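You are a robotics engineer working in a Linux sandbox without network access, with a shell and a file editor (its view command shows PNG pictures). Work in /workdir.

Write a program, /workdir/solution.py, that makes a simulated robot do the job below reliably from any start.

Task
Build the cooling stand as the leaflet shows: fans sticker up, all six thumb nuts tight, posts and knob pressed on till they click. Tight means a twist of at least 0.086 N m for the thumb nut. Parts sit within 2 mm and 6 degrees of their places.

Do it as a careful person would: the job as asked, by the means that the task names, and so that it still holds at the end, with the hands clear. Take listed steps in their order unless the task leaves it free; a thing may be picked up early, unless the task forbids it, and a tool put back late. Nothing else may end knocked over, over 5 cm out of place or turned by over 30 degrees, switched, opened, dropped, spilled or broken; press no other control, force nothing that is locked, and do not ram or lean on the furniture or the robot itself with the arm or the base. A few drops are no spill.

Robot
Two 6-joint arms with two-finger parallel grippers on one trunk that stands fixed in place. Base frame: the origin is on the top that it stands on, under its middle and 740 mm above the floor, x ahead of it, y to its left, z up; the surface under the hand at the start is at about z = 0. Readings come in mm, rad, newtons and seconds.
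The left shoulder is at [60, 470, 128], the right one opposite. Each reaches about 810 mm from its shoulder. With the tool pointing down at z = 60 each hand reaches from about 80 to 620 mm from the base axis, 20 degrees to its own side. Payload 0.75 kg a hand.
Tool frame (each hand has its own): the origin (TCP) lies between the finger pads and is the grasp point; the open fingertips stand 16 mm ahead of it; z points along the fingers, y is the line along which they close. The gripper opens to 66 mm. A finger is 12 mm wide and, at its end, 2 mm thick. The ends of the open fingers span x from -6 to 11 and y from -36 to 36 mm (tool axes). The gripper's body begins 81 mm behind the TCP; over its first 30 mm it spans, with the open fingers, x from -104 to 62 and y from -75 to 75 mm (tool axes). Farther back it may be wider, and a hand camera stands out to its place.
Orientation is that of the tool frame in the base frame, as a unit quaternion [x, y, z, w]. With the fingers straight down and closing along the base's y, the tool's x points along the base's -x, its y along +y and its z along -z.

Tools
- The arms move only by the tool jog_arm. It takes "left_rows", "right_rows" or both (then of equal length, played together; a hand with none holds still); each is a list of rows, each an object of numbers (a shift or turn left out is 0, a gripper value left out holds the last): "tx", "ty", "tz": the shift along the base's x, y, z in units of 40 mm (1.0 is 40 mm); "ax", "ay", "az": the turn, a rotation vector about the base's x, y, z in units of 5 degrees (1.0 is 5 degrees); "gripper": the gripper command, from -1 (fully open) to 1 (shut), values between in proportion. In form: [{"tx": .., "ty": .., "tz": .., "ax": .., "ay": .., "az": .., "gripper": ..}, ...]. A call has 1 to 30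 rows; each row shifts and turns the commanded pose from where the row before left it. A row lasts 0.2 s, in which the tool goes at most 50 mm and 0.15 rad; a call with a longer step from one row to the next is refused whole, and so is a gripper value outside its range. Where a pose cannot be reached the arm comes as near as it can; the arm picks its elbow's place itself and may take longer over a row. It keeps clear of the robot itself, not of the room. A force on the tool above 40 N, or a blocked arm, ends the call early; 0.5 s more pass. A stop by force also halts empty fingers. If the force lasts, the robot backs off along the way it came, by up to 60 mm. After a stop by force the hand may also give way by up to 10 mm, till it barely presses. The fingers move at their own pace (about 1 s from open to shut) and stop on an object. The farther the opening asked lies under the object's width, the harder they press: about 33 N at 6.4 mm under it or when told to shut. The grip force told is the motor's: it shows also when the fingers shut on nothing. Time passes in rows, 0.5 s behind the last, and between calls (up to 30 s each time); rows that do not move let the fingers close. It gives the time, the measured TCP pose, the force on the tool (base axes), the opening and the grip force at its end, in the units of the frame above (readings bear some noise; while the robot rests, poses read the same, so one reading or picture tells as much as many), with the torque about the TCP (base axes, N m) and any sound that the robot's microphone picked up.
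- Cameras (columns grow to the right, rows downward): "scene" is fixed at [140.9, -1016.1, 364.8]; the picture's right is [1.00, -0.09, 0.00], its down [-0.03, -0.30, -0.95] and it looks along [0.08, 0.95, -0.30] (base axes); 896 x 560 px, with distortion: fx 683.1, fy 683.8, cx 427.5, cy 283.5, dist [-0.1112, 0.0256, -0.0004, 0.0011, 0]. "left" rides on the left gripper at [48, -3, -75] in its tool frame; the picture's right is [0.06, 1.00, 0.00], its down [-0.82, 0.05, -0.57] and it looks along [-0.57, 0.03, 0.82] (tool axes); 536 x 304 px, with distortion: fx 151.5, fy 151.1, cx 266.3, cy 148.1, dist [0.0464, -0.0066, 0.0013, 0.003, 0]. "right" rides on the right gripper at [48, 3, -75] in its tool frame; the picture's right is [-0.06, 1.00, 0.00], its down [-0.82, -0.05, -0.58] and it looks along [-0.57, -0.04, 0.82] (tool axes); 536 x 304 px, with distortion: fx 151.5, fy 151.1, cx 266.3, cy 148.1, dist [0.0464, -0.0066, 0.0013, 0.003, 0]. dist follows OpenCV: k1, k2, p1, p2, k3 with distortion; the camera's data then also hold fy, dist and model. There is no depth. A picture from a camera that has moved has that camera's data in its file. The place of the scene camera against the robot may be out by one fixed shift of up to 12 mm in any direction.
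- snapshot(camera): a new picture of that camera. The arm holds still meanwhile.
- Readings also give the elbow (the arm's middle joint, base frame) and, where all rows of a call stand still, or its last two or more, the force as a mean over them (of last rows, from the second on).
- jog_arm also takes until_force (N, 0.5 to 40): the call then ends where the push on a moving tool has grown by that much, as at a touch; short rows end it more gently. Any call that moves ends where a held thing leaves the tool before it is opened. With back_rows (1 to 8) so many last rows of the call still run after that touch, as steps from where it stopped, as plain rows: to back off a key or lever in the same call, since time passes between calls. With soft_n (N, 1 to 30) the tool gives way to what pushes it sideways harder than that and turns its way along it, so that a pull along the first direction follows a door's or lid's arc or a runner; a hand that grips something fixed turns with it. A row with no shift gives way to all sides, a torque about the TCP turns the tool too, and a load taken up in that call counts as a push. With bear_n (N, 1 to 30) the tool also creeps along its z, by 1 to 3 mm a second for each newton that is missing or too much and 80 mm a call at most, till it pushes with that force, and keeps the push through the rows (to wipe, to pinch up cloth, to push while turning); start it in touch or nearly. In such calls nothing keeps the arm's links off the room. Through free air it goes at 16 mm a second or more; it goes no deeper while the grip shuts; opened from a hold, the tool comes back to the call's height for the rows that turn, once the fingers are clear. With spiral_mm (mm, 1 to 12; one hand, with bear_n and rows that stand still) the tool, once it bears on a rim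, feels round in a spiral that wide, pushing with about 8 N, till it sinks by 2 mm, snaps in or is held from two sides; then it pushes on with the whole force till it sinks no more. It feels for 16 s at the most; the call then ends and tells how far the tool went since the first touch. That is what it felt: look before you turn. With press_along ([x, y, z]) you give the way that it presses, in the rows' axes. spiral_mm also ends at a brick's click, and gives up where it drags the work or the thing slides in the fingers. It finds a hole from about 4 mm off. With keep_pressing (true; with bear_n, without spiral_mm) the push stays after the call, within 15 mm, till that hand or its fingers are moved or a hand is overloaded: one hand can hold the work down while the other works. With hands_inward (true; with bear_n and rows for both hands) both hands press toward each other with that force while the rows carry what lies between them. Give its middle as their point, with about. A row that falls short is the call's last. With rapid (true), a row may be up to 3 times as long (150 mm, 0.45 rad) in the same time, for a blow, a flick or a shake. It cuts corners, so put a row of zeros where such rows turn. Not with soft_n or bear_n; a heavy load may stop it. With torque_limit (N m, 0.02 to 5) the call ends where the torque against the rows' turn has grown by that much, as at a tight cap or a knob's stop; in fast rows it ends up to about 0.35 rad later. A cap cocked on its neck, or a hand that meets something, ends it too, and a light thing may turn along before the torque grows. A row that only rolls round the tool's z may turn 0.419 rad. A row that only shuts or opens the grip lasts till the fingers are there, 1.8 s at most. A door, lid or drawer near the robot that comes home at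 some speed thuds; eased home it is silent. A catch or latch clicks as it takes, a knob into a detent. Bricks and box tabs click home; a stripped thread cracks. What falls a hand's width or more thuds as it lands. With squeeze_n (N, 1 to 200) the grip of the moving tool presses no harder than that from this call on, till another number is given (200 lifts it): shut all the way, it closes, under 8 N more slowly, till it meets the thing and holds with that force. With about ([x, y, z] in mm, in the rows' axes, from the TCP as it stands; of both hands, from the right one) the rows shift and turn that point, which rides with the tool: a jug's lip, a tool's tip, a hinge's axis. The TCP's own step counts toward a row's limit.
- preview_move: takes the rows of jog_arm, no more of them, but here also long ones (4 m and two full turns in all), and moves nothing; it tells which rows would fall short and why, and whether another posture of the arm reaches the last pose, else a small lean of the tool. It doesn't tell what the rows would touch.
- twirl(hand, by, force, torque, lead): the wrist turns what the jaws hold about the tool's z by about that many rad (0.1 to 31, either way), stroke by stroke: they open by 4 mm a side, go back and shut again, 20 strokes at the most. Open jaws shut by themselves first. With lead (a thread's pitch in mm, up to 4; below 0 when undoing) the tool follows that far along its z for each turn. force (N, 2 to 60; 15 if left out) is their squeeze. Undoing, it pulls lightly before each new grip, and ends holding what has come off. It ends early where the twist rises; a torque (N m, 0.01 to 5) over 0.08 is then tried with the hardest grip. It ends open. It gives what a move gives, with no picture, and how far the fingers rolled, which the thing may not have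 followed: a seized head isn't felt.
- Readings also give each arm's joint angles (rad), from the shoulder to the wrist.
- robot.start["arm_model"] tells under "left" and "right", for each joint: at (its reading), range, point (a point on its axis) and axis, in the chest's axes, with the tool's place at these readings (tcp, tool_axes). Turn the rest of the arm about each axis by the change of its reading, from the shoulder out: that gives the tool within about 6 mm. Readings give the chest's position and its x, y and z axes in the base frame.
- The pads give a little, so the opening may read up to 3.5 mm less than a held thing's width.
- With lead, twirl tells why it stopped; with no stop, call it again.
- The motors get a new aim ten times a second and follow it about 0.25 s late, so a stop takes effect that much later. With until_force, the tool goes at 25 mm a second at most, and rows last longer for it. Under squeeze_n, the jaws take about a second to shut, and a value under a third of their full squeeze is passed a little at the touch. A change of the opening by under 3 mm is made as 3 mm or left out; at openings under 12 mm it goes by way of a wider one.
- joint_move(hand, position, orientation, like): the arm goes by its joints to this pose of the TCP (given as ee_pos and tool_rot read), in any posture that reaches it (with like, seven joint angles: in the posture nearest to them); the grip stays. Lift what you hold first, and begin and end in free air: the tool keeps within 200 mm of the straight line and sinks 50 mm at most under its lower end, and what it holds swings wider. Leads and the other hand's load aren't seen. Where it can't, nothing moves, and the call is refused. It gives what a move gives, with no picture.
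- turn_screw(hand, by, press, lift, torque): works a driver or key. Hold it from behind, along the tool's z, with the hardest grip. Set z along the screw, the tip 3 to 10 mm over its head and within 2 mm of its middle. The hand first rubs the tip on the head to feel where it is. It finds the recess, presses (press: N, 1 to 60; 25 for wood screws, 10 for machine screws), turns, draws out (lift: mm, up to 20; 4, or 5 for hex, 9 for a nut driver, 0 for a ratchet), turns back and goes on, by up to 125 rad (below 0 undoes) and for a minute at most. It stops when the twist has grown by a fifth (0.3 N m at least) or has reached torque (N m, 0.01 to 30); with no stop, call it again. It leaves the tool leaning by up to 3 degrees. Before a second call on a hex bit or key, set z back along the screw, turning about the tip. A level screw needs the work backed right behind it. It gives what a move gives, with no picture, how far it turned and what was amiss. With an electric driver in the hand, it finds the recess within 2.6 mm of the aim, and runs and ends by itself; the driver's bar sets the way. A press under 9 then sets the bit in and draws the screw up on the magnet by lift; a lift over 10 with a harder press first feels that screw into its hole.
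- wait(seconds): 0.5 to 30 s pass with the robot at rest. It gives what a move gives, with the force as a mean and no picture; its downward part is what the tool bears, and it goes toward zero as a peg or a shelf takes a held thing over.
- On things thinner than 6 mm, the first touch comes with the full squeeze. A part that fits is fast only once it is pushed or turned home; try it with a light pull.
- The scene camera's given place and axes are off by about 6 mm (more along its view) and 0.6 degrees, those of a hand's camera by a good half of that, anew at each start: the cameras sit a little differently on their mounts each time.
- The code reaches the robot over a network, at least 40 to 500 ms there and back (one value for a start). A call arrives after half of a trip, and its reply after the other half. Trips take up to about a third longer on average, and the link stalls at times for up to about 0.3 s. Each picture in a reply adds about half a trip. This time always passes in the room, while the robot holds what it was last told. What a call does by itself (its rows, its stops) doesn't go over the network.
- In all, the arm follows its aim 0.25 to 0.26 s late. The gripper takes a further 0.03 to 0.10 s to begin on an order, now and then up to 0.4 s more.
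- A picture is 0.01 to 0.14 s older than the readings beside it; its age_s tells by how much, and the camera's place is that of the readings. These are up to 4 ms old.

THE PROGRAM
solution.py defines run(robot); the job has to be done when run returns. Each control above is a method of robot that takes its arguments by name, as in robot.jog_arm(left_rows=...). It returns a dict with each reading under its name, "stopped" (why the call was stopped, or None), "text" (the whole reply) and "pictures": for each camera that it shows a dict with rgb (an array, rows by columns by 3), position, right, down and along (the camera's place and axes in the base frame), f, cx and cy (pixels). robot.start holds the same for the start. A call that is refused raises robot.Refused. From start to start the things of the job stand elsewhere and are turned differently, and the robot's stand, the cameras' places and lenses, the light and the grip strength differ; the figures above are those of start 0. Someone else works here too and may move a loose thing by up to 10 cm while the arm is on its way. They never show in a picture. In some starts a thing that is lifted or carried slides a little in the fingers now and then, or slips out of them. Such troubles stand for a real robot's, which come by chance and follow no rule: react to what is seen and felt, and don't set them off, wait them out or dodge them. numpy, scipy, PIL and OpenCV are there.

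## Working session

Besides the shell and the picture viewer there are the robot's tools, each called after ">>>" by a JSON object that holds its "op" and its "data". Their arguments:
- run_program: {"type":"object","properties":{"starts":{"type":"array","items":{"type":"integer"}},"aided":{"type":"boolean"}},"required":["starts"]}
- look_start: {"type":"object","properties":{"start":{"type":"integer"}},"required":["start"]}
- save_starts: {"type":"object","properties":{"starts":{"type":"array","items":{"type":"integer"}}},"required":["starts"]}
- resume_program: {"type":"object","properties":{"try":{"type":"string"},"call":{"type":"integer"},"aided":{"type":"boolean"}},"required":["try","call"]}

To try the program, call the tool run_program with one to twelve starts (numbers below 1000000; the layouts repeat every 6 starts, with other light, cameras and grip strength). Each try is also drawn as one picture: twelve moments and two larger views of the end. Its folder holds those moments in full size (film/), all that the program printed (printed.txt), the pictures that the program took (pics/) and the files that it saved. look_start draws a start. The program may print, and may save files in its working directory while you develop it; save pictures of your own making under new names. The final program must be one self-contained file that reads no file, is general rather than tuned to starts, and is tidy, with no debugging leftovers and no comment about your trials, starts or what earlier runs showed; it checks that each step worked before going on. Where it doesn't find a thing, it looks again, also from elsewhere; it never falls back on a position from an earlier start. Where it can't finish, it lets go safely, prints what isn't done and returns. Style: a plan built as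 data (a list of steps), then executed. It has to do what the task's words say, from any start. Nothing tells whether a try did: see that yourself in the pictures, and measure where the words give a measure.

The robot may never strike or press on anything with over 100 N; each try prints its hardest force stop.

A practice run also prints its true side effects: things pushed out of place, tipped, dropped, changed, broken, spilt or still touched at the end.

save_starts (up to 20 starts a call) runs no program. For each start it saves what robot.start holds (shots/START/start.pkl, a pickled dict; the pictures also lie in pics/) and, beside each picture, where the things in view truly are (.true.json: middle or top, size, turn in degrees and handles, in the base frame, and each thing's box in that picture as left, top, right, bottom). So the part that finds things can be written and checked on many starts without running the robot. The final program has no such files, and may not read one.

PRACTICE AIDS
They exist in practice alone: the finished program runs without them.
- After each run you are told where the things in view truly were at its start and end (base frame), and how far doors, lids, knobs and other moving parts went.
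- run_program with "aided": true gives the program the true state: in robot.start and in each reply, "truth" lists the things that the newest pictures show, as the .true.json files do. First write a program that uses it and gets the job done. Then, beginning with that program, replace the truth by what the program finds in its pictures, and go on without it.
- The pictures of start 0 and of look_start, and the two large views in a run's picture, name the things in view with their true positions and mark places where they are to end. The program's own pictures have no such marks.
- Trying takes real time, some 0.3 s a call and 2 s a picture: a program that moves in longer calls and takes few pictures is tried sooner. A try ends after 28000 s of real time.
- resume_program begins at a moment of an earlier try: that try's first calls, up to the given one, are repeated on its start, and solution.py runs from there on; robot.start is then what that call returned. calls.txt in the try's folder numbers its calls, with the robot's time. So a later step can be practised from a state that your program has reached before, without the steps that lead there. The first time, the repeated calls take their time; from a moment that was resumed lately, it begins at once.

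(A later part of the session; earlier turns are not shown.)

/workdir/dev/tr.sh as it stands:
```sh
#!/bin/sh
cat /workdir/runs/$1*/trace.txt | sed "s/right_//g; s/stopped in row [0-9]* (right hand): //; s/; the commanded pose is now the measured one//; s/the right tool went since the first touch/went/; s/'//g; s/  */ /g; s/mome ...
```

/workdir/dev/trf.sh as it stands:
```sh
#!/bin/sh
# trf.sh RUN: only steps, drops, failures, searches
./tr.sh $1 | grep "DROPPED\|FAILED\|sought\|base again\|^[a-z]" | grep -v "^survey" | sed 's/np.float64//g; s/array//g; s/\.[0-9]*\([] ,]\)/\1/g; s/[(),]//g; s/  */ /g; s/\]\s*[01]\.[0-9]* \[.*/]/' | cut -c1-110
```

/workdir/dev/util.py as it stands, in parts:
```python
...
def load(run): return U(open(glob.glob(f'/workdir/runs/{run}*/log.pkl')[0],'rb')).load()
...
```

>>> {"op": "run_program", "data": {"starts": [60,61,62,63], "aided": true}}

```text
start 60: the program ran to its end; ended at 1352 s after 812 calls; force stops 0; side effects: cs post0 on the floor; picture: runs/025_start60/film.png
truly, at the start (base frame, mm): cooling stand base middle [274.0, -206.0, 31.0], turned -85.0 degrees; dust filter middle [198.0, 60.0, 4.0], turned -81.0 degrees; white fan middle [104.0, -21.0, 8.0], turned -71.0 degrees; finger guard middle [268.0, -420.0, 11.0], turned -84.0 degrees; dust filter middle [309.0, 107.0, 4.0], turned -69.0 degrees; white fan middle [280.0, 4.0, 8.0], turned -89.0 degrees; finger guard middle [349.0, -411.0, 11.0], turned -84.0 degrees; dust filter middle [406.0, 96.0, 4.0], turned -80.0 degrees; white fan middle [421.0, -31.0, 8.0], turned -92.0 degrees; finger guard middle [431.0, -402.0, 11.0], turned -84.0 degrees; thumb nut middle [419.0, -179.0, 6.0], turned 127.0 degrees; thumb nut middle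 [399.0, -93.0, 6.0], turned 96.0 degrees; thumb nut middle [384.0, -168.0, 6.0], turned 99.0 degrees; thumb nut middle [405.0, -246.0, 6.0], turned 80.0 degrees; thumb nut middle [447.0, -247.0, 6.0], turned 80.0 degrees; thumb nut middle [422.0, -313.0, 6.0], turned 66.0 degrees
truly, at the end (base frame, mm): cooling stand base middle [270.0, -208.0, 31.0], turned -83.0 degrees; dust filter middle [276.0, -131.0, 32.0], turned -173.0 degrees; white fan middle [104.0, -21.0, 8.0], turned -71.0 degrees; finger guard middle [268.0, -420.0, 11.0], turned -84.0 degrees; dust filter middle [309.0, 107.0, 4.0], turned -69.0 degrees; white fan middle [276.0, -132.0, 43.0], turned -83.0 degrees; finger guard middle [276.0, -131.0, 52.0], turned 7.0 degrees; dust filter middle [406.0, 96.0, 4.0], turned -80.0 degrees; white fan middle [421.0, -31.0, 8.0], turned -92.0 degrees; finger guard middle [431.0, -402.0, 11.0], turned -84.0 degrees; thumb nut middle [419.0, -179.0, 6.0], turned 127.0 degrees; thumb nut middle [266.0, -100.0, 34.0], turned -177.0 degrees; thumb nut middle [384.0, -168.0, 6.0], turned 99.0 degrees; thumb nut middle [254.0, -114.0, 60.0], turned 89.0 degrees; thumb nut middle [447.0, -247.0, 6.0], turned 80.0 degrees; thumb nut middle [298.0, -149.0, 60.0], turned 63.0 degrees
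gave up at post 3
gave up at post 4
done; retries 10

start 61: the program crashed; ended at 14 s after 7 calls; force stops 2, the hardest at 40 N; side effects: none; picture: runs/025_start61/film.png
truly, at the start (base frame, mm): cooling stand base middle [258.0, -204.0, 31.0], turned -87.0 degrees; dust filter middle [95.0, -29.0, 4.0], turned -55.0 degrees; white fan middle [179.0, -5.0, 8.0], turned -99.0 degrees; finger guard middle [269.0, -416.0, 11.0], turned -96.0 degrees; dust filter middle [212.0, 108.0, 4.0], turned -75.0 degrees; white fan middle [256.0, -3.0, 8.0], turned -76.0 degrees; finger guard middle [351.0, -425.0, 11.0], turned -96.0 degrees; dust filter middle [308.0, 114.0, 4.0], turned -89.0 degrees; white fan middle [414.0, -20.0, 8.0], turned -74.0 degrees; finger guard middle [432.0, -434.0, 11.0], turned -96.0 degrees; thumb nut middle [312.0, 1.0, 6.0], turned 90.0 degrees; thumb nut middle [434.0, -184.0, 6.0], turned 111.0 degrees; thumb nut middle [367.0, -115.0, 6.0], turned 115.0 degrees; thumb nut middle [431.0, -243.0, 6.0], turned 63.0 degrees; thumb nut middle [377.0, -239.0, 6.0], turned 102.0 degrees; thumb nut middle [393.0, -282.0, 6.0], turned 78.0 degrees
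truly, at the end (base frame, mm): cooling stand base middle [258.0, -204.0, 31.0], turned -87.0 degrees; dust filter middle [95.0, -29.0, 4.0], turned -55.0 degrees; white fan middle [179.0, -5.0, 8.0], turned -99.0 degrees; finger guard middle [269.0, -416.0, 11.0], turned -96.0 degrees; dust filter middle [212.0, 108.0, 4.0], turned -75.0 degrees; white fan middle [256.0, -3.0, 8.0], turned -76.0 degrees; finger guard middle [351.0, -425.0, 11.0], turned -96.0 degrees; dust filter middle [308.0, 114.0, 4.0], turned -89.0 degrees; white fan middle [414.0, -20.0, 8.0], turned -74.0 degrees; finger guard middle [432.0, -434.0, 11.0], turned -96.0 degrees; thumb nut middle [312.0, 1.0, 6.0], turned 90.0 degrees; thumb nut middle [434.0, -184.0, 6.0], turned 111.0 degrees; thumb nut middle [367.0, -115.0, 6.0], turned 115.0 degrees; thumb nut middle [431.0, -243.0, 6.0], turned 63.0 degrees; thumb nut middle [377.0, -239.0, 6.0], turned 102.0 degrees; thumb nut middle [393.0, -282.0, 6.0], turned 78.0 degrees
gave up at finding the base
Traceback (most recent call last):
  File "solution.py", line 1738, in run
    for action in step.actions: getattr(B,action)(step)
                                ~~~~~~~~~~~~~~~~~^^^^^^
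  File "solution.py", line 1701, in g
    r = f(s, *a, **k); after(s, r, *a, **k); return r
  File "solution.py", line 1238, in survey
    picture = self.look_at(arm, np.r_[place, 0.0], distance, arm.bearing(place) + turn * DEG)
  File "solution.py", line 1188, in look_at
    if self.bench.gaps(apply(view, hand_points(FULL_OPENING))).min() > 12 and arm.allowed(view, 120):
       ~~~~~~~~~~~~~~~^^^^^^^^^^^^^^^^^^^^^^^^^^^^^^^^^^^^^^^^
  File "solution.py", line 1077, in gaps
    bodies += [(self.base @ frame(stud + STUD_HEIGHT * UP), 2, False) for stud in STUDS]
                ~~~~~~~~~~^~~~~~~~~~~~~~~~~~~~~~~~~~~~~~~~
ValueError: matmul: Input operand 0 does not have enough dimensions (has 0, gufunc core with signature (n?,k),(k,m?)->(n?,m?) requires 1)

start 62: the program ran to its end; ended at 1421 s after 665 calls; force stops 0; side effects: none; picture: runs/025_start62/film.png
truly, at the start (base frame, mm): cooling stand base middle [224.0, -214.0, 31.0], turned -114.0 degrees; dust filter middle [226.0, 117.0, 4.0], turned -113.0 degrees; white fan middle [169.0, -1.0, 8.0], turned -70.0 degrees; finger guard middle [251.0, -436.0, 11.0], turned -89.0 degrees; dust filter middle [306.0, 90.0, 4.0], turned -90.0 degrees; white fan middle [280.0, -3.0, 8.0], turned -110.0 degrees; finger guard middle [333.0, -435.0, 11.0], turned -89.0 degrees; dust filter middle [398.0, 94.0, 4.0], turned -67.0 degrees; white fan middle [402.0, 0.0, 8.0], turned -80.0 degrees; finger guard middle [415.0, -433.0, 11.0], turned -89.0 degrees; thumb nut middle [435.0, -149.0, 6.0], turned 110.0 degrees; thumb nut middle [452.0, -238.0, 6.0], turned 88.0 degrees; thumb nut middle [390.0, -130.0, 6.0], turned 100.0 degrees; thumb nut middle [406.0, -192.0, 6.0], turned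 102.0 degrees; thumb nut middle [403.0, -256.0, 6.0], turned 105.0 degrees; thumb nut middle [409.0, -315.0, 6.0], turned 128.0 degrees
truly, at the end (base frame, mm): cooling stand base middle [223.0, -214.0, 31.0], turned -113.0 degrees; dust filter middle [266.0, -151.0, 32.0], turned -113.0 degrees; white fan middle [169.0, -1.0, 8.0], turned -70.0 degrees; finger guard middle [267.0, -151.0, 52.0], turned -23.0 degrees; dust filter middle [306.0, 90.0, 4.0], turned -90.0 degrees; white fan middle [267.0, -151.0, 43.0], turned -114.0 degrees; finger guard middle [333.0, -435.0, 11.0], turned -89.0 degrees; dust filter middle [398.0, 94.0, 4.0], turned -67.0 degrees; white fan middle [402.0, 0.0, 8.0], turned -80.0 degrees; finger guard middle [415.0, -433.0, 11.0], turned -89.0 degrees; thumb nut middle [435.0, -149.0, 6.0], turned 110.0 degrees; thumb nut middle [452.0, -238.0, 6.0], turned 88.0 degrees; thumb nut middle [390.0, -130.0, 6.0], turned 100.0 degrees; thumb nut middle [277.0, -177.0, 60.0], turned 97.0 degrees; thumb nut middle [256.0, -125.0, 60.0], turned 81.0 degrees; thumb nut middle [409.0, -315.0, 6.0], turned 128.0 degrees
gave up at post 3
gave up at post 4
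gave up at knob 1
done; retries 12

start 63: the program ran to its end; ended at 1212 s after 702 calls; force stops 0; side effects: none; picture: runs/025_start63/film.png
truly, at the start (base frame, mm): cooling stand base middle [241.0, -199.0, 31.0], turned -90.0 degrees; dust filter middle [115.0, -49.0, 4.0], turned -105.0 degrees; white fan middle [110.0, -134.0, 8.0], turned -82.0 degrees; finger guard middle [179.0, -389.0, 11.0], turned -95.0 degrees; dust filter middle [203.0, 118.0, 4.0], turned -91.0 degrees; white fan middle [275.0, 5.0, 8.0], turned -96.0 degrees; finger guard middle [260.0, -395.0, 11.0], turned -95.0 degrees; dust filter middle [472.0, 73.0, 4.0], turned -76.0 degrees; white fan middle [387.0, -6.0, 8.0], turned -94.0 degrees; finger guard middle [342.0, -402.0, 11.0], turned -95.0 degrees; thumb nut middle [403.0, -90.0, 6.0], turned 92.0 degrees; thumb nut middle [345.0, -140.0, 6.0], turned 78.0 degrees; thumb nut middle [351.0, -187.0, 6.0], turned 97.0 degrees; thumb nut middle [347.0, -268.0, 6.0], turned 122.0 degrees; thumb nut middle [415.0, -300.0, 6.0], turned 104.0 degrees; thumb nut middle [395.0, -208.0, 6.0], turned 99.0 degrees
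truly, at the end (base frame, mm): cooling stand base middle [241.0, -199.0, 31.0], turned -90.0 degrees; dust filter middle [257.0, -125.0, 32.0], turned 0.0 degrees; white fan middle [110.0, -134.0, 8.0], turned -82.0 degrees; finger guard middle [179.0, -389.0, 11.0], turned -95.0 degrees; white fan middle [257.0, -125.0, 43.0], turned -90.0 degrees; finger guard middle [260.0, -395.0, 11.0], turned -95.0 degrees; dust filter middle [472.0, 73.0, 4.0], turned -76.0 degrees; white fan middle [388.0, -6.0, 8.0], turned -94.0 degrees; finger guard middle [256.0, -124.0, 52.0], turned 0.0 degrees; thumb nut middle [277.0, -144.0, 60.0], turned 99.0 degrees; thumb nut middle [345.0, -140.0, 6.0], turned 78.0 degrees; thumb nut middle [273.0, -87.0, 35.0], turned -111.0 degrees; thumb nut middle [347.0, -268.0, 6.0], turned 122.0 degrees; thumb nut middle [415.0, -300.0, 6.0], turned 104.0 degrees; thumb nut middle [303.0, -137.0, 35.0], turned 113.0 degrees; rest post middle [192.0, -469.0, 24.0], turned 91.0 degrees
gave up at thumb nut 1
gave up at post 3
gave up at post 4
gave up at knob 1
done; retries 15
```

```bash
cd /workdir/dev; ./tr.sh 025_start61 | cut -c1-200; python3 - <<'EOF'
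from util import *
D=load('025_start61'); s=D['start']
print({k:s[k] for k in s if k.startswith(('left','right')) })
for e in D['log']:
    r=e['r']; print(e['n'],e['name'],e['where'][1:5],[ (k,len(v)) for k,v in e['k'].items() if 'rows' in k],r['t'],r['left_ee_pos'],r['left_wrist_force'],r['right_ee_pos'],r['stopped'])
print(D['log'][0]['r']['text'][:900])
EOF
```

```text
finding the base 0 t 0.0
 FAILED 1 the left arm stopped: stopped in row 22 (left hand): the arm was blocked
finding the base 1 t 0.0
 FAILED 4 the left arm stopped: stopped in row 5 (left hand): the force on the tool passed its limit at 40 N (the readings are from after the stop)
finding the base 4 t 0.0
 FAILED 7 the left arm stopped: stopped in row 5 (left hand): the force on the tool passed its limit at 40 N (the readings are from after the stop)
finding the parts 7 t 0.0
{'left_ee_pos': [289.8, -6.7, 217.3], 'left_tool_rot': [0.0, 1.0, 0.007, -0.003], 'left_wrist_force': [-0.3, 0.3, -0.9], 'left_moment': [0.1, 0.06, -0.02], 'left_gripper_width': 66.1, 'left_grip_force': 0.1, 'left_joint angles': [1.122, 0.888, 0.0, 0.173, 0.002, 2.094, 1.121], 'left_elbow': [177.1, 227.2, 271.0], 'right_ee_pos': [353.8, -426.1, 332.8], 'right_tool_rot': [-0.002, 1.0, -0.001, -0.005], 'right_wrist_force': [0.3, -0.1, -1.1], 'right_moment': [0.0, -0.02, -0.03], 'right_gripper_width': 66.1, 'right_grip_force': 0.1, 'right_joint angles': [0.148, -0.145, 0.0, 1.379, 0.0, 1.918, 0.143], 'right_elbow': [76.0, -468.0, 432.7]}
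1 jog_arm ['send', 'follow', 'move', 'travel'] [('left_rows', 22)] 5.6 [413.4, 110.7, 276.5] [19.3, -19.1, 21.3] [353.6, -425.9, 332.9] stopped in row 22 (left hand): the arm was blocked; the commanded pose is now the measured one
2 jog_arm ['send', 'follow', 'move', 'travel'] [('left_rows', 4)] 7.0 [413.4, 110.7, 276.4] [19.8, -19.0, 22.7] [353.6, -425.9, 332.9] None
3 joint_move ['travel', 'park', 'recover', 'run'] [] 8.2 [413.6, 110.5, 276.3] [18.4, -19.4, 21.1] [353.6, -425.9, 332.9] None
4 jog_arm ['send', 'follow', 'move', 'travel'] [('left_rows', 18)] 9.7 [420.2, 117.1, 274.6] [14.1, -13.8, 13.7] [353.6, -425.8, 332.9] stopped in row 5 (left hand): the force on the tool passed its limit at 40 N (the readings are from after the stop); the commanded pose is now the measured one
5 jog_arm ['send', 'follow', 'move', 'travel'] [('left_rows', 4)] 11.1 [419.8, 116.8, 274.4] [10.9, -9.7, 10.4] [353.6, -425.8, 332.9] None
6 joint_move ['travel', 'park', 'recover', 'run'] [] 12.2 [420.1, 116.3, 275.0] [11.8, -12.1, 14.7] [353.6, -425.8, 332.9] None
7 jog_arm ['send', 'follow', 'move', 'travel'] [('left_rows', 18)] 13.8 [426.2, 122.5, 272.9] [-0.6, 0.8, -1.1] [353.6, -425.8, 332.9] stopped in row 5 (left hand): the force on the tool passed its limit at 40 N (the readings are from after the stop); the commanded pose is now the measured one
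t: 5.6
left_ee_pos: [413.4, 110.7, 276.5]
left_tool_rot: [-0.003, 1.0, -0.021, 0.016]
left_wrist_force: [19.3, -19.1, 21.3]
left_moment: [-0.2, -0.32, 0.06]
left_gripper_width: 66.1
left_grip_force: 0.0
left_joint angles: [0.791, 0.838, 0.0, 0.042, 0.009, 2.211, 0.801]
left_elbow: [244.9, 283.0, 285.1]
right_ee_pos: [353.6, -425.9, 332.9]
right_tool_rot: [-0.003, 1.0, -0.002, -0.005]
right_wrist_force: [-2.1, -0.4, -1.6]
right_moment: [0.1, -0.16, 0.05]
right_gripper_width: 66.1
right_grip_force: 0.0
right_joint angles: [0.15, -0.145, 0.0, 1.379, -0.002, 1.92, 0.143]
right_elbow: [76.0, -468.0, 432.7]
left joints allow a turn about the tool's z of: [0.0, 0.0]
chest position: [-0.0, 0.0, 128.0]
chest axes: [[1.0, 0.0, 0.0], [0.0, 1.0, 0.0], [0.0, 0.0, 1.0]]
stops so far: 1
stopped in row 22 (left hand): the arm was blocked; the commanded pose is now the measured one
```

```bash
cd /workdir/dev; for s in 60 62 63; do echo == $s; ./trf.sh 025_start$s | sed -n '/^thumb nut 1/,$p' | grep -v "base again" | awk '/^[a-z]/{k=$1 $2 $3; sub(/[0-9]+$/,"",k); printf "\n%s %s %s:", $1,$2,($1=="thumb"?$3:""); next}{sub(/the right arm stopped: /,""); sub(/the (thumb nut|post|knob) /,""); printf "%s;", $0}' | cut -c1-220; done
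```

```text
== 60

thumb nut 1: DROPPED 240 g [ 253 -100 87]; FAILED 242 slipped out of the fingers;
thumb nut 1: sought 254 [0.79 [264 -89 36 -0 0 -0 ]; FAILED 260 is not where it was;
thumb nut 1:
thumb nut 2:
post 1 : DROPPED 550 travel [280 -76 139]; FAILED 551 slipped out of the fingers;
post 1 : sought 563 []; FAILED NOT FOUND;
post 2 : DROPPED 652 put_on [ 337 -317 88]; FAILED 654 slipped out of the fingers;
post 2 : sought 666 []; FAILED NOT FOUND;
post 3 : FAILED 754 none left;
post 3 : FAILED 757 none left;
post 3 : FAILED 760 none left;
post 4 : FAILED 760 none left;
post 4 : FAILED 763 none left;
post 4 : FAILED 766 none left;
knob 1 :
taking the :
== 62

thumb nut 1:
thumb nut 2:
post 1 : DROPPED 462 travel [ 238 -129 139]; FAILED 463 slipped out of the fingers;
post 1 : sought 475 []; FAILED NOT FOUND;
post 2 : DROPPED 550 press [ 238 -349 74]; FAILED 552 slipped out of the fingers;
post 2 : sought 566 [0.92 [ 234 -353 77 -0 0 -0];
post 3 : DROPPED 595 travel [ 221 -522 141]; FAILED 596 slipped out of the fingers;
post 3 : sought 608 []; FAILED NOT FOUND; FAILED 608 none left;
post 3 : FAILED 611 none left;
post 4 : FAILED 611 none left;
post 4 : FAILED 614 none left;
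post 4 : FAILED 617 none left;
knob 1 : DROPPED 644 g [ 192 -192 64]; FAILED 646 slipped out of the fingers;
knob 1 : sought 660 []; FAILED NOT FOUND; FAILED 660 none left;
knob 1 : FAILED 663 none left;
taking the :
== 63

thumb nut 1: DROPPED 248 travel [ 363 -186 114]; FAILED 249 slipped out of the fingers;
thumb nut 1: sought 261 [0.9 [ 383 -180 7 0 -0 -0 ]; FAILED 293 the fingers did not close on the nut;
thumb nut 1: FAILED 306 the fingers did not close on the nut;
thumb nut 2: DROPPED 339 g [ 287 -144 83]; FAILED 341 slipped out of the fingers;
thumb nut 2: sought 355 []; FAILED NOT FOUND;
post 1 : DROPPED 517 put_on [307 -69 78]; FAILED 519 slipped out of the fingers;
post 1 : sought 533 []; FAILED NOT FOUND;
post 2 : DROPPED 601 travel [ 204 -309 116]; FAILED 602 slipped out of the fingers;
post 2 : sought 614 [0.83 [ 201 -308 74 -0 0 -0 ];
post 3 : FAILED 653 none left;
post 3 : FAILED 656 none left;
post 3 : FAILED 659 none left;
post 4 : FAILED 659 none left;
post 4 : FAILED 662 none left;
post 4 : FAILED 665 none left;
knob 1 : FAILED 693 no way to take the knob;
knob 1 : FAILED 697 none left;
knob 1 : FAILED 700 none left;
taking the :
```

```bash
cd /workdir; ls; wc -l dev/src/*.py
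```

```text
dev
pics
runs
shots
solution.py
start0
v
   84 dev/src/10_geometry.py
  188 dev/src/20_picture.py
   54 dev/src/30_base.py
  305 dev/src/35_parts.py
  363 dev/src/40_arm.py
  101 dev/src/50_bench.py
  520 dev/src/60_builder.py
   28 dev/src/70_run.py
 1643 total
```

```bash
cd /workdir/dev; cat src/10_geometry.py src/40_arm.py
```

```text
"""Builds the cooling stand: filters, fans, guards, thumb nuts, posts and the knob.

Each arm first calibrates itself on the stand's base, seen by its hand camera.  Every part is
then found and measured on the table, measured again in the fingers, brought over its stud or
peg as seen in one picture with the base, and checked once it is on.
Lengths are in mm and angles in rad.  The world frame is level, with the table at z = 0.
"""
import copy
import itertools
from dataclasses import dataclass

import cv2
import numpy as np
from scipy.spatial.transform import Rotation

# ---------------------------------------------------------------------------- geometry

UP = np.array([0.0, 0.0, 1.0])
DEG = np.pi / 180
norm = np.linalg.norm


def rotation(vector):
    return cv2.Rodrigues(np.asarray(vector, float))[0]


def rotation_vector(matrix):
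    return Rotation.from_matrix(matrix).as_rotvec()


def frame(position=(0, 0, 0), axes=None):
    pose = np.eye(4)
    pose[:3, 3] = position
    if axes is not None:
        pose[:3, :3] = axes
    return pose


def level(x, y, z, yaw=0.0):
    return frame((x, y, z), rotation(UP * yaw))


def yaw_of(pose):
    return np.arctan2(pose[1, 0], pose[0, 0])


def inverse(pose):
    return frame(-pose[:3, :3].T @ pose[:3, 3], pose[:3, :3].T)


def apply(pose, points):
    return np.asarray(points, float) @ pose[:3, :3].T + pose[:3, 3]


def twist(vector):
    return frame(vector[:3], rotation(vector[3:]))


def untwist(pose):
    return np.r_[pose[:3, 3], rotation_vector(pose[:3, :3])]


def raised(pose, height):
    return frame(UP * height) @ pose


def pointing_down(position, yaw=0.0, pitch=0.0, roll=0.0):
    """A tool pose whose camera faces along yaw; pitch swings the fingers that way."""
    axes = rotation(UP * yaw) @ rotation((0, -pitch, 0)) @ rotation((roll, 0, 0))
    return frame(position, axes @ np.diag([-1.0, 1.0, -1.0]))


def wrapped(angle, period=2 * np.pi):
    return (angle + period / 2) % period - period / 2


def heading(angle):
    return np.stack([np.cos(angle), np.sin(angle), np.zeros_like(angle)], -1)


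class Failed(Exception):
    """An action did not work; the step may be tried again."""


# ---------------------------------------------------------------------------- the arms

REAL_JOINTS = [0, 1, 3, 4, 5, 6]
FULL_OPENING = 66.0
TIP = 16.0  # the fingertips stand this far ahead of the tool's origin
GIVE = np.array([0, 1, 1, 0, 5, 0]) / 210e3  # of the joints that press down, in rad for each N mm


class Chain:
    """An arm's nominal kinematics, which its readings follow."""

    def __init__(self, model, chest):
        self.zero = np.array(model["at"])[REAL_JOINTS]
        self.limits = np.array(model["range"])[REAL_JOINTS]
        self.points = np.array(model["point"])[REAL_JOINTS] + chest
        axes = np.array(model["axis"])[REAL_JOINTS]
        self.axes = axes / norm(axes, axis=1)[:, None]
        self.home = frame(np.array(model["tcp"]) + chest,
                          Rotation.from_matrix(np.array(model["tool_axes"]).T).as_matrix())

    def links(self, q):
        """The tool's pose, and each joint's point and axis."""
        pose, points, axes = np.eye(4), [], []
        for point, axis, angle in zip(self.points, self.axes, q - self.zero):
            points.append(apply(pose, point))
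            axes.append(pose[:3, :3] @ axis)
            turn = rotation(axis * angle)
            pose = pose @ frame(point - turn @ point, turn)
        return pose @ self.home, np.array(points), np.array(axes)

    def pose(self, q):
        return self.links(q)[0]

    def jacobian(self, q):
        pose, points, axes = self.links(q)
        return pose, np.r_[np.cross(axes, pose[:3, 3] - points).T, axes.T]

    def shoulder_load(self, q):
        """Roughly the weight's torque on the shoulder (N m), less that at half reach."""
        pose, points, axes = self.links(q)
        masses = np.array([0.4, 0.775, 0.575, 0.6])
        places = np.array([points[1], points[2], points[4], apply(pose, (-10, 0, -80))])
        return np.cross(masses @ (places - points[1]), -9.81e-3 * UP) @ axes[1] - 4.4

    def solve(self, goal, q):
        """The joint angles near q that give this pose, or None."""
        q = np.array(q)
        for _ in range(40):
            pose, jacobian = self.jacobian(q)
            error = np.r_[goal[:3, 3] - pose[:3, 3], rotation_vector(goal[:3, :3] @ pose[:3, :3].T)]
            step = np.linalg.lstsq(jacobian, error, rcond=None)[0]
            size = np.abs(step).max()
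            if size < 1e-6:
                return q
            q += step * min(1, 0.4 / size)
        return None


class Calibration:
    """How the true arm differs from its readings, learnt from views of the base.

    The unknowns are the joints' offsets (6), the shoulder's sag (1), the camera's place on the
    hand (6), the arm's place in the world (6) and the base's x, y and yaw.
    """

    SPREAD = np.r_[0.03, 0.02, 0.02, 0.06, 0.06, 0.06, 0.001, [5] * 3, [0.007] * 3,
                   20, 20, 5, 0.012, 0.012, 0.005]
    VIEW_NOISE = np.diag(np.array([0.25] * 3 + [0.0012] * 3) ** 2)

    def __init__(self, chain, given_eye):
        self.chain, self.given_eye = chain, given_eye
        self.foot = frame(chain.points[0] * (1, 1, 0))
        self.views = []
        self.adopt(np.zeros(22))

    def adopt(self, values):
        self.values = values
        self.eye = self.given_eye @ twist(values[7:13])
        self.mount = self.foot @ twist(values[13:19]) @ inverse(self.foot)

    def error(self, load):
        return self.values[:6] + np.eye(6)[1] * self.values[6] * load

    def tool(self, q, load=None):
        load = self.chain.shoulder_load(q) if load is None else load
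        return self.mount @ self.chain.pose(q + self.error(load))

    def solve(self, goal, q):
        true = self.chain.solve(inverse(self.mount) @ goal, q + self.values[:6])
        return None if true is None else true - self.error(self.chain.shoulder_load(true))

    def add(self, q, picture, fit):
        self.views.append((q, self.chain.shoulder_load(q), inverse(picture.pose) @ fit.pose,
                           np.linalg.inv(fit.information + 1e-6 * np.eye(6)) + self.VIEW_NOISE))

    def update(self, base, base_spread):
        """Fits the unknowns to all views and returns the base's pose."""
        spread = np.r_[self.SPREAD, base_spread]
        whiten = [np.linalg.cholesky(np.linalg.inv(view[3])).T for view in self.views]

        def placed(values):
            return base @ level(values[19], values[20], 0, values[21])

        def misfit(scaled):
            self.adopt(scaled * spread)
            return np.concatenate([
                scale @ untwist(inverse(placed(self.values)) @ self.tool(q, load) @ self.eye @ seen)
                for (q, load, seen, _), scale in zip(self.views, whiten)])

        scaled = np.r_[self.values[:19], 0, 0, 0] / spread
        for turn in range(4):
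            miss = misfit(scaled)
            slopes = np.stack([(misfit(scaled + e) - miss) / 1e-5 for e in np.eye(22) * 1e-5], 1)
            weights = 1 / (1 + (miss / 3) ** 2) if turn > 1 else np.ones(len(miss))
            scaled -= np.linalg.solve(slopes.T @ (slopes * weights[:, None]) + np.eye(22),
                                      slopes.T @ (weights * miss) + scaled)
        self.scatter = np.median(np.abs(misfit(scaled)))
        return placed(self.values)


class Lag:
    """How far each joint's aim must lead it: a bias, and a friction band in the way it moves."""

    def __init__(self, chain):
        self.chain = chain
        self.state = np.c_[[0, -0.002, -0.010, 0, 0, 0], [4, 15.6, 9, 4, 4.5, 3.6] * np.array(1e-3)]
        self.covariance = np.array([np.diag([0.008, 0.1 * band]) ** 2 for band in self.state[:, 1]])

    def lead(self, q, ways):
        lead = self.state[:, 0] + ways * self.state[:, 1]
        lead[1] += self.chain.shoulder_load(q) * (ways[1] * 0.0017 - 0.004)
        return lead

    def learn(self, surprise, ways, travel):
        self.covariance[:, 0, 0] += (0.01 * travel) ** 2 + 0.0005 ** 2
        for joint in np.flatnonzero(ways):
            row, covariance = np.array([1, ways[joint]]), self.covariance[joint]
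            gain = covariance @ row / (row @ covariance @ row + (0.002 if joint < 3 else 0.004) ** 2)
            self.state[joint] += gain * np.clip(surprise[joint], -0.03, 0.03)
            covariance -= np.outer(gain, row @ covariance)


class Arm:
    """Moves one arm in the world frame, making up for its soft joints and its false readings."""

    def __init__(self, robot, side):
        self.robot, self.side = robot, side
        start = robot.start
        self.chain = Chain(start["arm_model"][side], np.array(start["chest position"]))
        self.shoulder = self.chain.points[1]
        self.lag = Lag(self.chain)
        self.aim, self.adrift = self.chain.home, False
        self.white = np.ones(3)
        self.held = None  # the part in its fingers, with its pose in the tool frame
        self.sounds = ""
        self.take(start)
        eye = inverse(self.read_pose()) @ self.camera_reading(start["pictures"][side])
        self.calibration = Calibration(self.chain, eye)

    @staticmethod
    def camera_reading(data):
        axes = Rotation.from_matrix(np.c_[data["right"], data["down"], data["along"]])
        return frame(data["position"], axes.as_matrix())

    def read(self, name):
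        return self.reply[f"{self.side}_{name}"]

    def read_pose(self):
        return frame(self.read("ee_pos"), Rotation.from_quat(self.read("tool_rot")).as_matrix())

    def take(self, reply):
        self.reply = reply
        joints = np.array(self.read("joint angles"))[REAL_JOINTS]
        finer = self.chain.solve(self.read_pose(), joints)
        self.q = joints if finer is None else finer
        self.opening = self.read("gripper_width")
        self.sounds += str(reply.get("heard", ""))
        return reply

    @property
    def tool(self):
        return self.calibration.tool(self.q)

    def look(self):
        data = self.robot.snapshot(camera=self.side)["pictures"][self.side]
        q = self.chain.solve(self.camera_reading(data) @ inverse(self.calibration.given_eye), self.q)
        self.q = self.q if q is None else q
        picture = Picture(data, self.tool @ self.calibration.eye, self.white)
        picture.hide_fingers(self.tool, self.opening, 3 if len(self.calibration.views) > 5 else 9)
        return picture

    def bearing(self, place):
        return np.arctan2(place[1] - self.shoulder[1], place[0] - self.shoulder[0])

    def solve(self, goal):
        """The joint readings at which the tool truly has this pose, or None if out of reach."""
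        bearing = self.bearing(goal[:3, 3])
        spin = wrapped(bearing - yaw_of(goal) + np.pi)
        q = self.calibration.solve(goal, np.array([bearing, 0.2, 1.6, 0, 1.3, spin]))
        if q is None or (np.abs(q - self.chain.limits.mean(1))
                         > np.diff(self.chain.limits)[:, 0] / 2 - 0.06).any():
            return None
        wrist = self.chain.links(q)[1]
        stretched = norm(wrist[2] - wrist[1]) + norm(wrist[4] - wrist[2])
        return q if norm(wrist[4] - wrist[1]) < 0.98 * stretched else None

    @staticmethod
    def row(start, end, count=1):
        values = np.r_[(end[:3, 3] - start[:3, 3]) / 40,
                       rotation_vector(end[:3, :3] @ start[:3, :3].T) / (5 * DEG)] / count
        return dict(zip(("tx", "ty", "tz", "ax", "ay", "az"), values.tolist()))

    def allowed(self, goal, height):
        """Whether the robot would travel to goal without shying from its own body."""
        angles = [None] if self.solve(goal) is None else [self.solve(pose) for pose in self.route(goal, height)[1:]]
        if any(q is None for q in angles):
            return False
        poses = [self.aim] + [self.chain.pose(q) for q in angles]
        rows = [self.row(start, end) for start, end in zip(poses, poses[1:])]
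        try:
            return "fall short" not in self.robot.preview_move(**{self.side + "_rows": rows})["text"]
        except self.robot.Refused:
            return False

    def send(self, poses, opening=None):
        """Plays poses of the readings' frame as rows."""
        rows = []
        for pose in poses:
            count = int(max(norm(pose[:3, 3] - self.aim[:3, 3]) / 49,
                            norm(rotation_vector(pose[:3, :3] @ self.aim[:3, :3].T)) / 0.147)) + 1
            rows += [self.row(self.aim, pose, count) for _ in range(count)]
            self.aim = pose
        if opening is not None:
            rows[0]["gripper"] = float(np.clip(1 - 2 * opening / FULL_OPENING, -1, 1))
        for first in range(0, len(rows), 30):
            reply = self.take(self.robot.jog_arm(**{self.side + "_rows": rows[first:first + 30]}))
            if reply["stopped"] or "out of reach" in reply["text"]:
                self.resume()
                raise Failed(f"the {self.side} arm stopped: {reply['stopped'] or 'out of reach'}")
            if self.held and not self.held.kind.fills(self.opening):
                raise Failed(f"the {self.held.kind.name} slipped out of the fingers")

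    def resume(self):
        """Takes up the aim again, roughly, after the robot has moved it by itself."""
        self.aim = self.chain.pose(self.q + self.lag.lead(self.q, np.zeros(6)))
        self.adrift = True

    def anchor(self):
        """Makes the aim exactly known again; the hand has to be in free air."""
        aim = self.chain.pose(self.q + self.lag.lead(self.q, np.zeros(6)))
        try:
            self.take(self.robot.joint_move(hand=self.side, position=aim[:3, 3].tolist(),
                                            orientation=Rotation.from_matrix(aim[:3, :3]).as_quat().tolist(),
                                            like=list(self.read("joint angles"))))
            self.aim, self.adrift = aim, False
        except self.robot.Refused:
            pass

    def follow(self, path, opening=None, free=True):
        """Leads the joints along a path, then rests the aim amid their friction bands."""
        start, ways, aims = self.q, np.zeros(6), []
        for before, q in zip([start] + path, path):
            ways = np.where(np.abs(q - before) > 2e-4, np.sign(q - before), ways)
            aims.append(q + self.lag.lead(q, ways))
        aims += [aims[-1], aims[-1], path[-1] + self.lag.lead(path[-1], np.zeros(6))]
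        self.send([self.chain.pose(aim) for aim in aims], opening)
        if free and not self.adrift:
            self.lag.learn(path[-1] - self.q, ways, np.abs(path[-1] - start).max())

    def move(self, *goals, opening=None, step=30.0, free=True):
        """Goes through the poses on straight lines, with a short rest at each corner."""
        path, pose, q = [], self.tool, self.q
        for goal in goals:
            path += path[-1:]
            shift = goal[:3, 3] - pose[:3, 3]
            turn = rotation_vector(goal[:3, :3] @ pose[:3, :3].T)
            count = int(max(norm(shift) / step, norm(turn) / 0.12)) + 1
            for part in np.arange(1, count + 1) / count:
                q = self.calibration.solve(
                    frame(pose[:3, 3] + part * shift, rotation(part * turn) @ pose[:3, :3]), q)
                if q is None:
                    raise Failed(f"the {self.side} arm cannot reach that far")
                path.append(q)
            pose = goal
        self.follow(path, opening, free)

    def route(self, goal, height):
        """The poses of a way to goal that keeps the tool at or above height."""
        start, end = (raised(pose, max(height - pose[2, 3], 0)) for pose in (self.tool, goal))
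        q = self.solve(goal)
        if q is None:
            raise Failed(f"the {self.side} arm cannot reach that far")
        middle = (start[:3, 3] + end[:3, 3]) / 2
        unwind = [pointing_down(middle, self.bearing(middle))] if abs(q[5] - self.q[5]) > 2 else []
        return [start] + unwind + [end, goal]

    def travel(self, goal, height, opening=None):
        if self.adrift:
            self.move(self.route(goal, height)[0])
            self.anchor()
        self.move(*self.route(goal, height), opening=opening)

    def settle(self, goal, point=(0, 0, TIP), tolerance=0.5, tries=4, free=True):
        """Brings a point of the tool exactly over its goal; the wrist makes the last corrections."""
        wanted = self.calibration.solve(goal, self.q)
        if wanted is None:
            raise Failed(f"the {self.side} arm cannot reach that far")
        for turn in range(tries + 1):
            tool = self.tool
            error = apply(goal, point) - apply(tool, point)
            lean = rotation_vector(goal[:3, :3] @ tool[:3, :3].T)
            if turn == tries or (np.hypot(norm(error[:2]), 20 * lean[2]) < tolerance
                                 and abs(error[2]) < 1 + tolerance and norm(lean) < 0.012 + 0.01 * tolerance):
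                return norm(error[:2])
            if turn and norm(error) > 6.5:
                raise Failed(f"something is in the {self.side} hand's way")
            step = wanted - self.q
            step[np.abs(step) < np.array([3, 3, 3, 0, 0, 3]) * (1e-3 if turn < 2 else 1.5e-3)] = 0
            for _ in range(2):
                here = apply(self.calibration.tool(self.q + step), point)
                slopes = np.stack([(apply(self.calibration.tool(self.q + step + e), point) - here)
                                   for e in np.eye(6)[3:5] * 1e-4], 1) / 1e-4
                step[3:5] += np.linalg.solve(slopes[:2], (apply(goal, point) - here)[:2])
            step[np.abs(step) < 0.8e-3] = 0
            self.follow([self.q + step], free=free)

    def swing(self, q, rise):
        """The joint angles after the shoulder alone has raised the tool by rise."""
        return q + np.eye(6)[1] * rise / self.chain.jacobian(q)[1][2, 1]

    def sink(self, line, depth, force=0.0):
        """Goes down by depth along the upright through a pose, pressing harder by force if blocked."""
        height = self.tool[2, 3]
        q = self.calibration.solve(raised(line, height - depth - line[2, 3]), self.q)
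        self.follow([q - force * self.chain.jacobian(q)[1][2] * GIVE], free=False)
        return height - self.tool[2, 3]

    def press(self, line, bottom, most):
        """Sinks till the tool is down at bottom, something snaps home or most newtons do not move it."""
        force = 0
        while force <= most and self.tool[2, 3] > bottom and "snap" not in self.sounds:
            if self.sink(line, min(3, self.tool[2, 3] - bottom + 1.5), force) < 0.7:
                force += 4
        self.sink(line, 0)

    def roll(self, angle, pace=0.41, **options):
        """Turns the wrist alone, by pace in each row; returns why it was stopped, if it was."""
        count = int(abs(angle) / pace) + 1
        rows = [self.row(self.aim, self.aim @ level(0, 0, 0, angle / count)) for _ in range(count)]
        self.aim = self.aim @ level(0, 0, 0, angle)
        reply = self.take(self.robot.jog_arm(**{self.side + "_rows": rows}, **options))
        if reply["stopped"] or "out of reach" in reply["text"]:
            self.resume()
        return reply["stopped"]

    def rise(self, height):
        self.move(raised(self.tool, height), step=10, free=False)

    def grip(self, opening):
        self.send([self.aim], opening)
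        return self.opening
```

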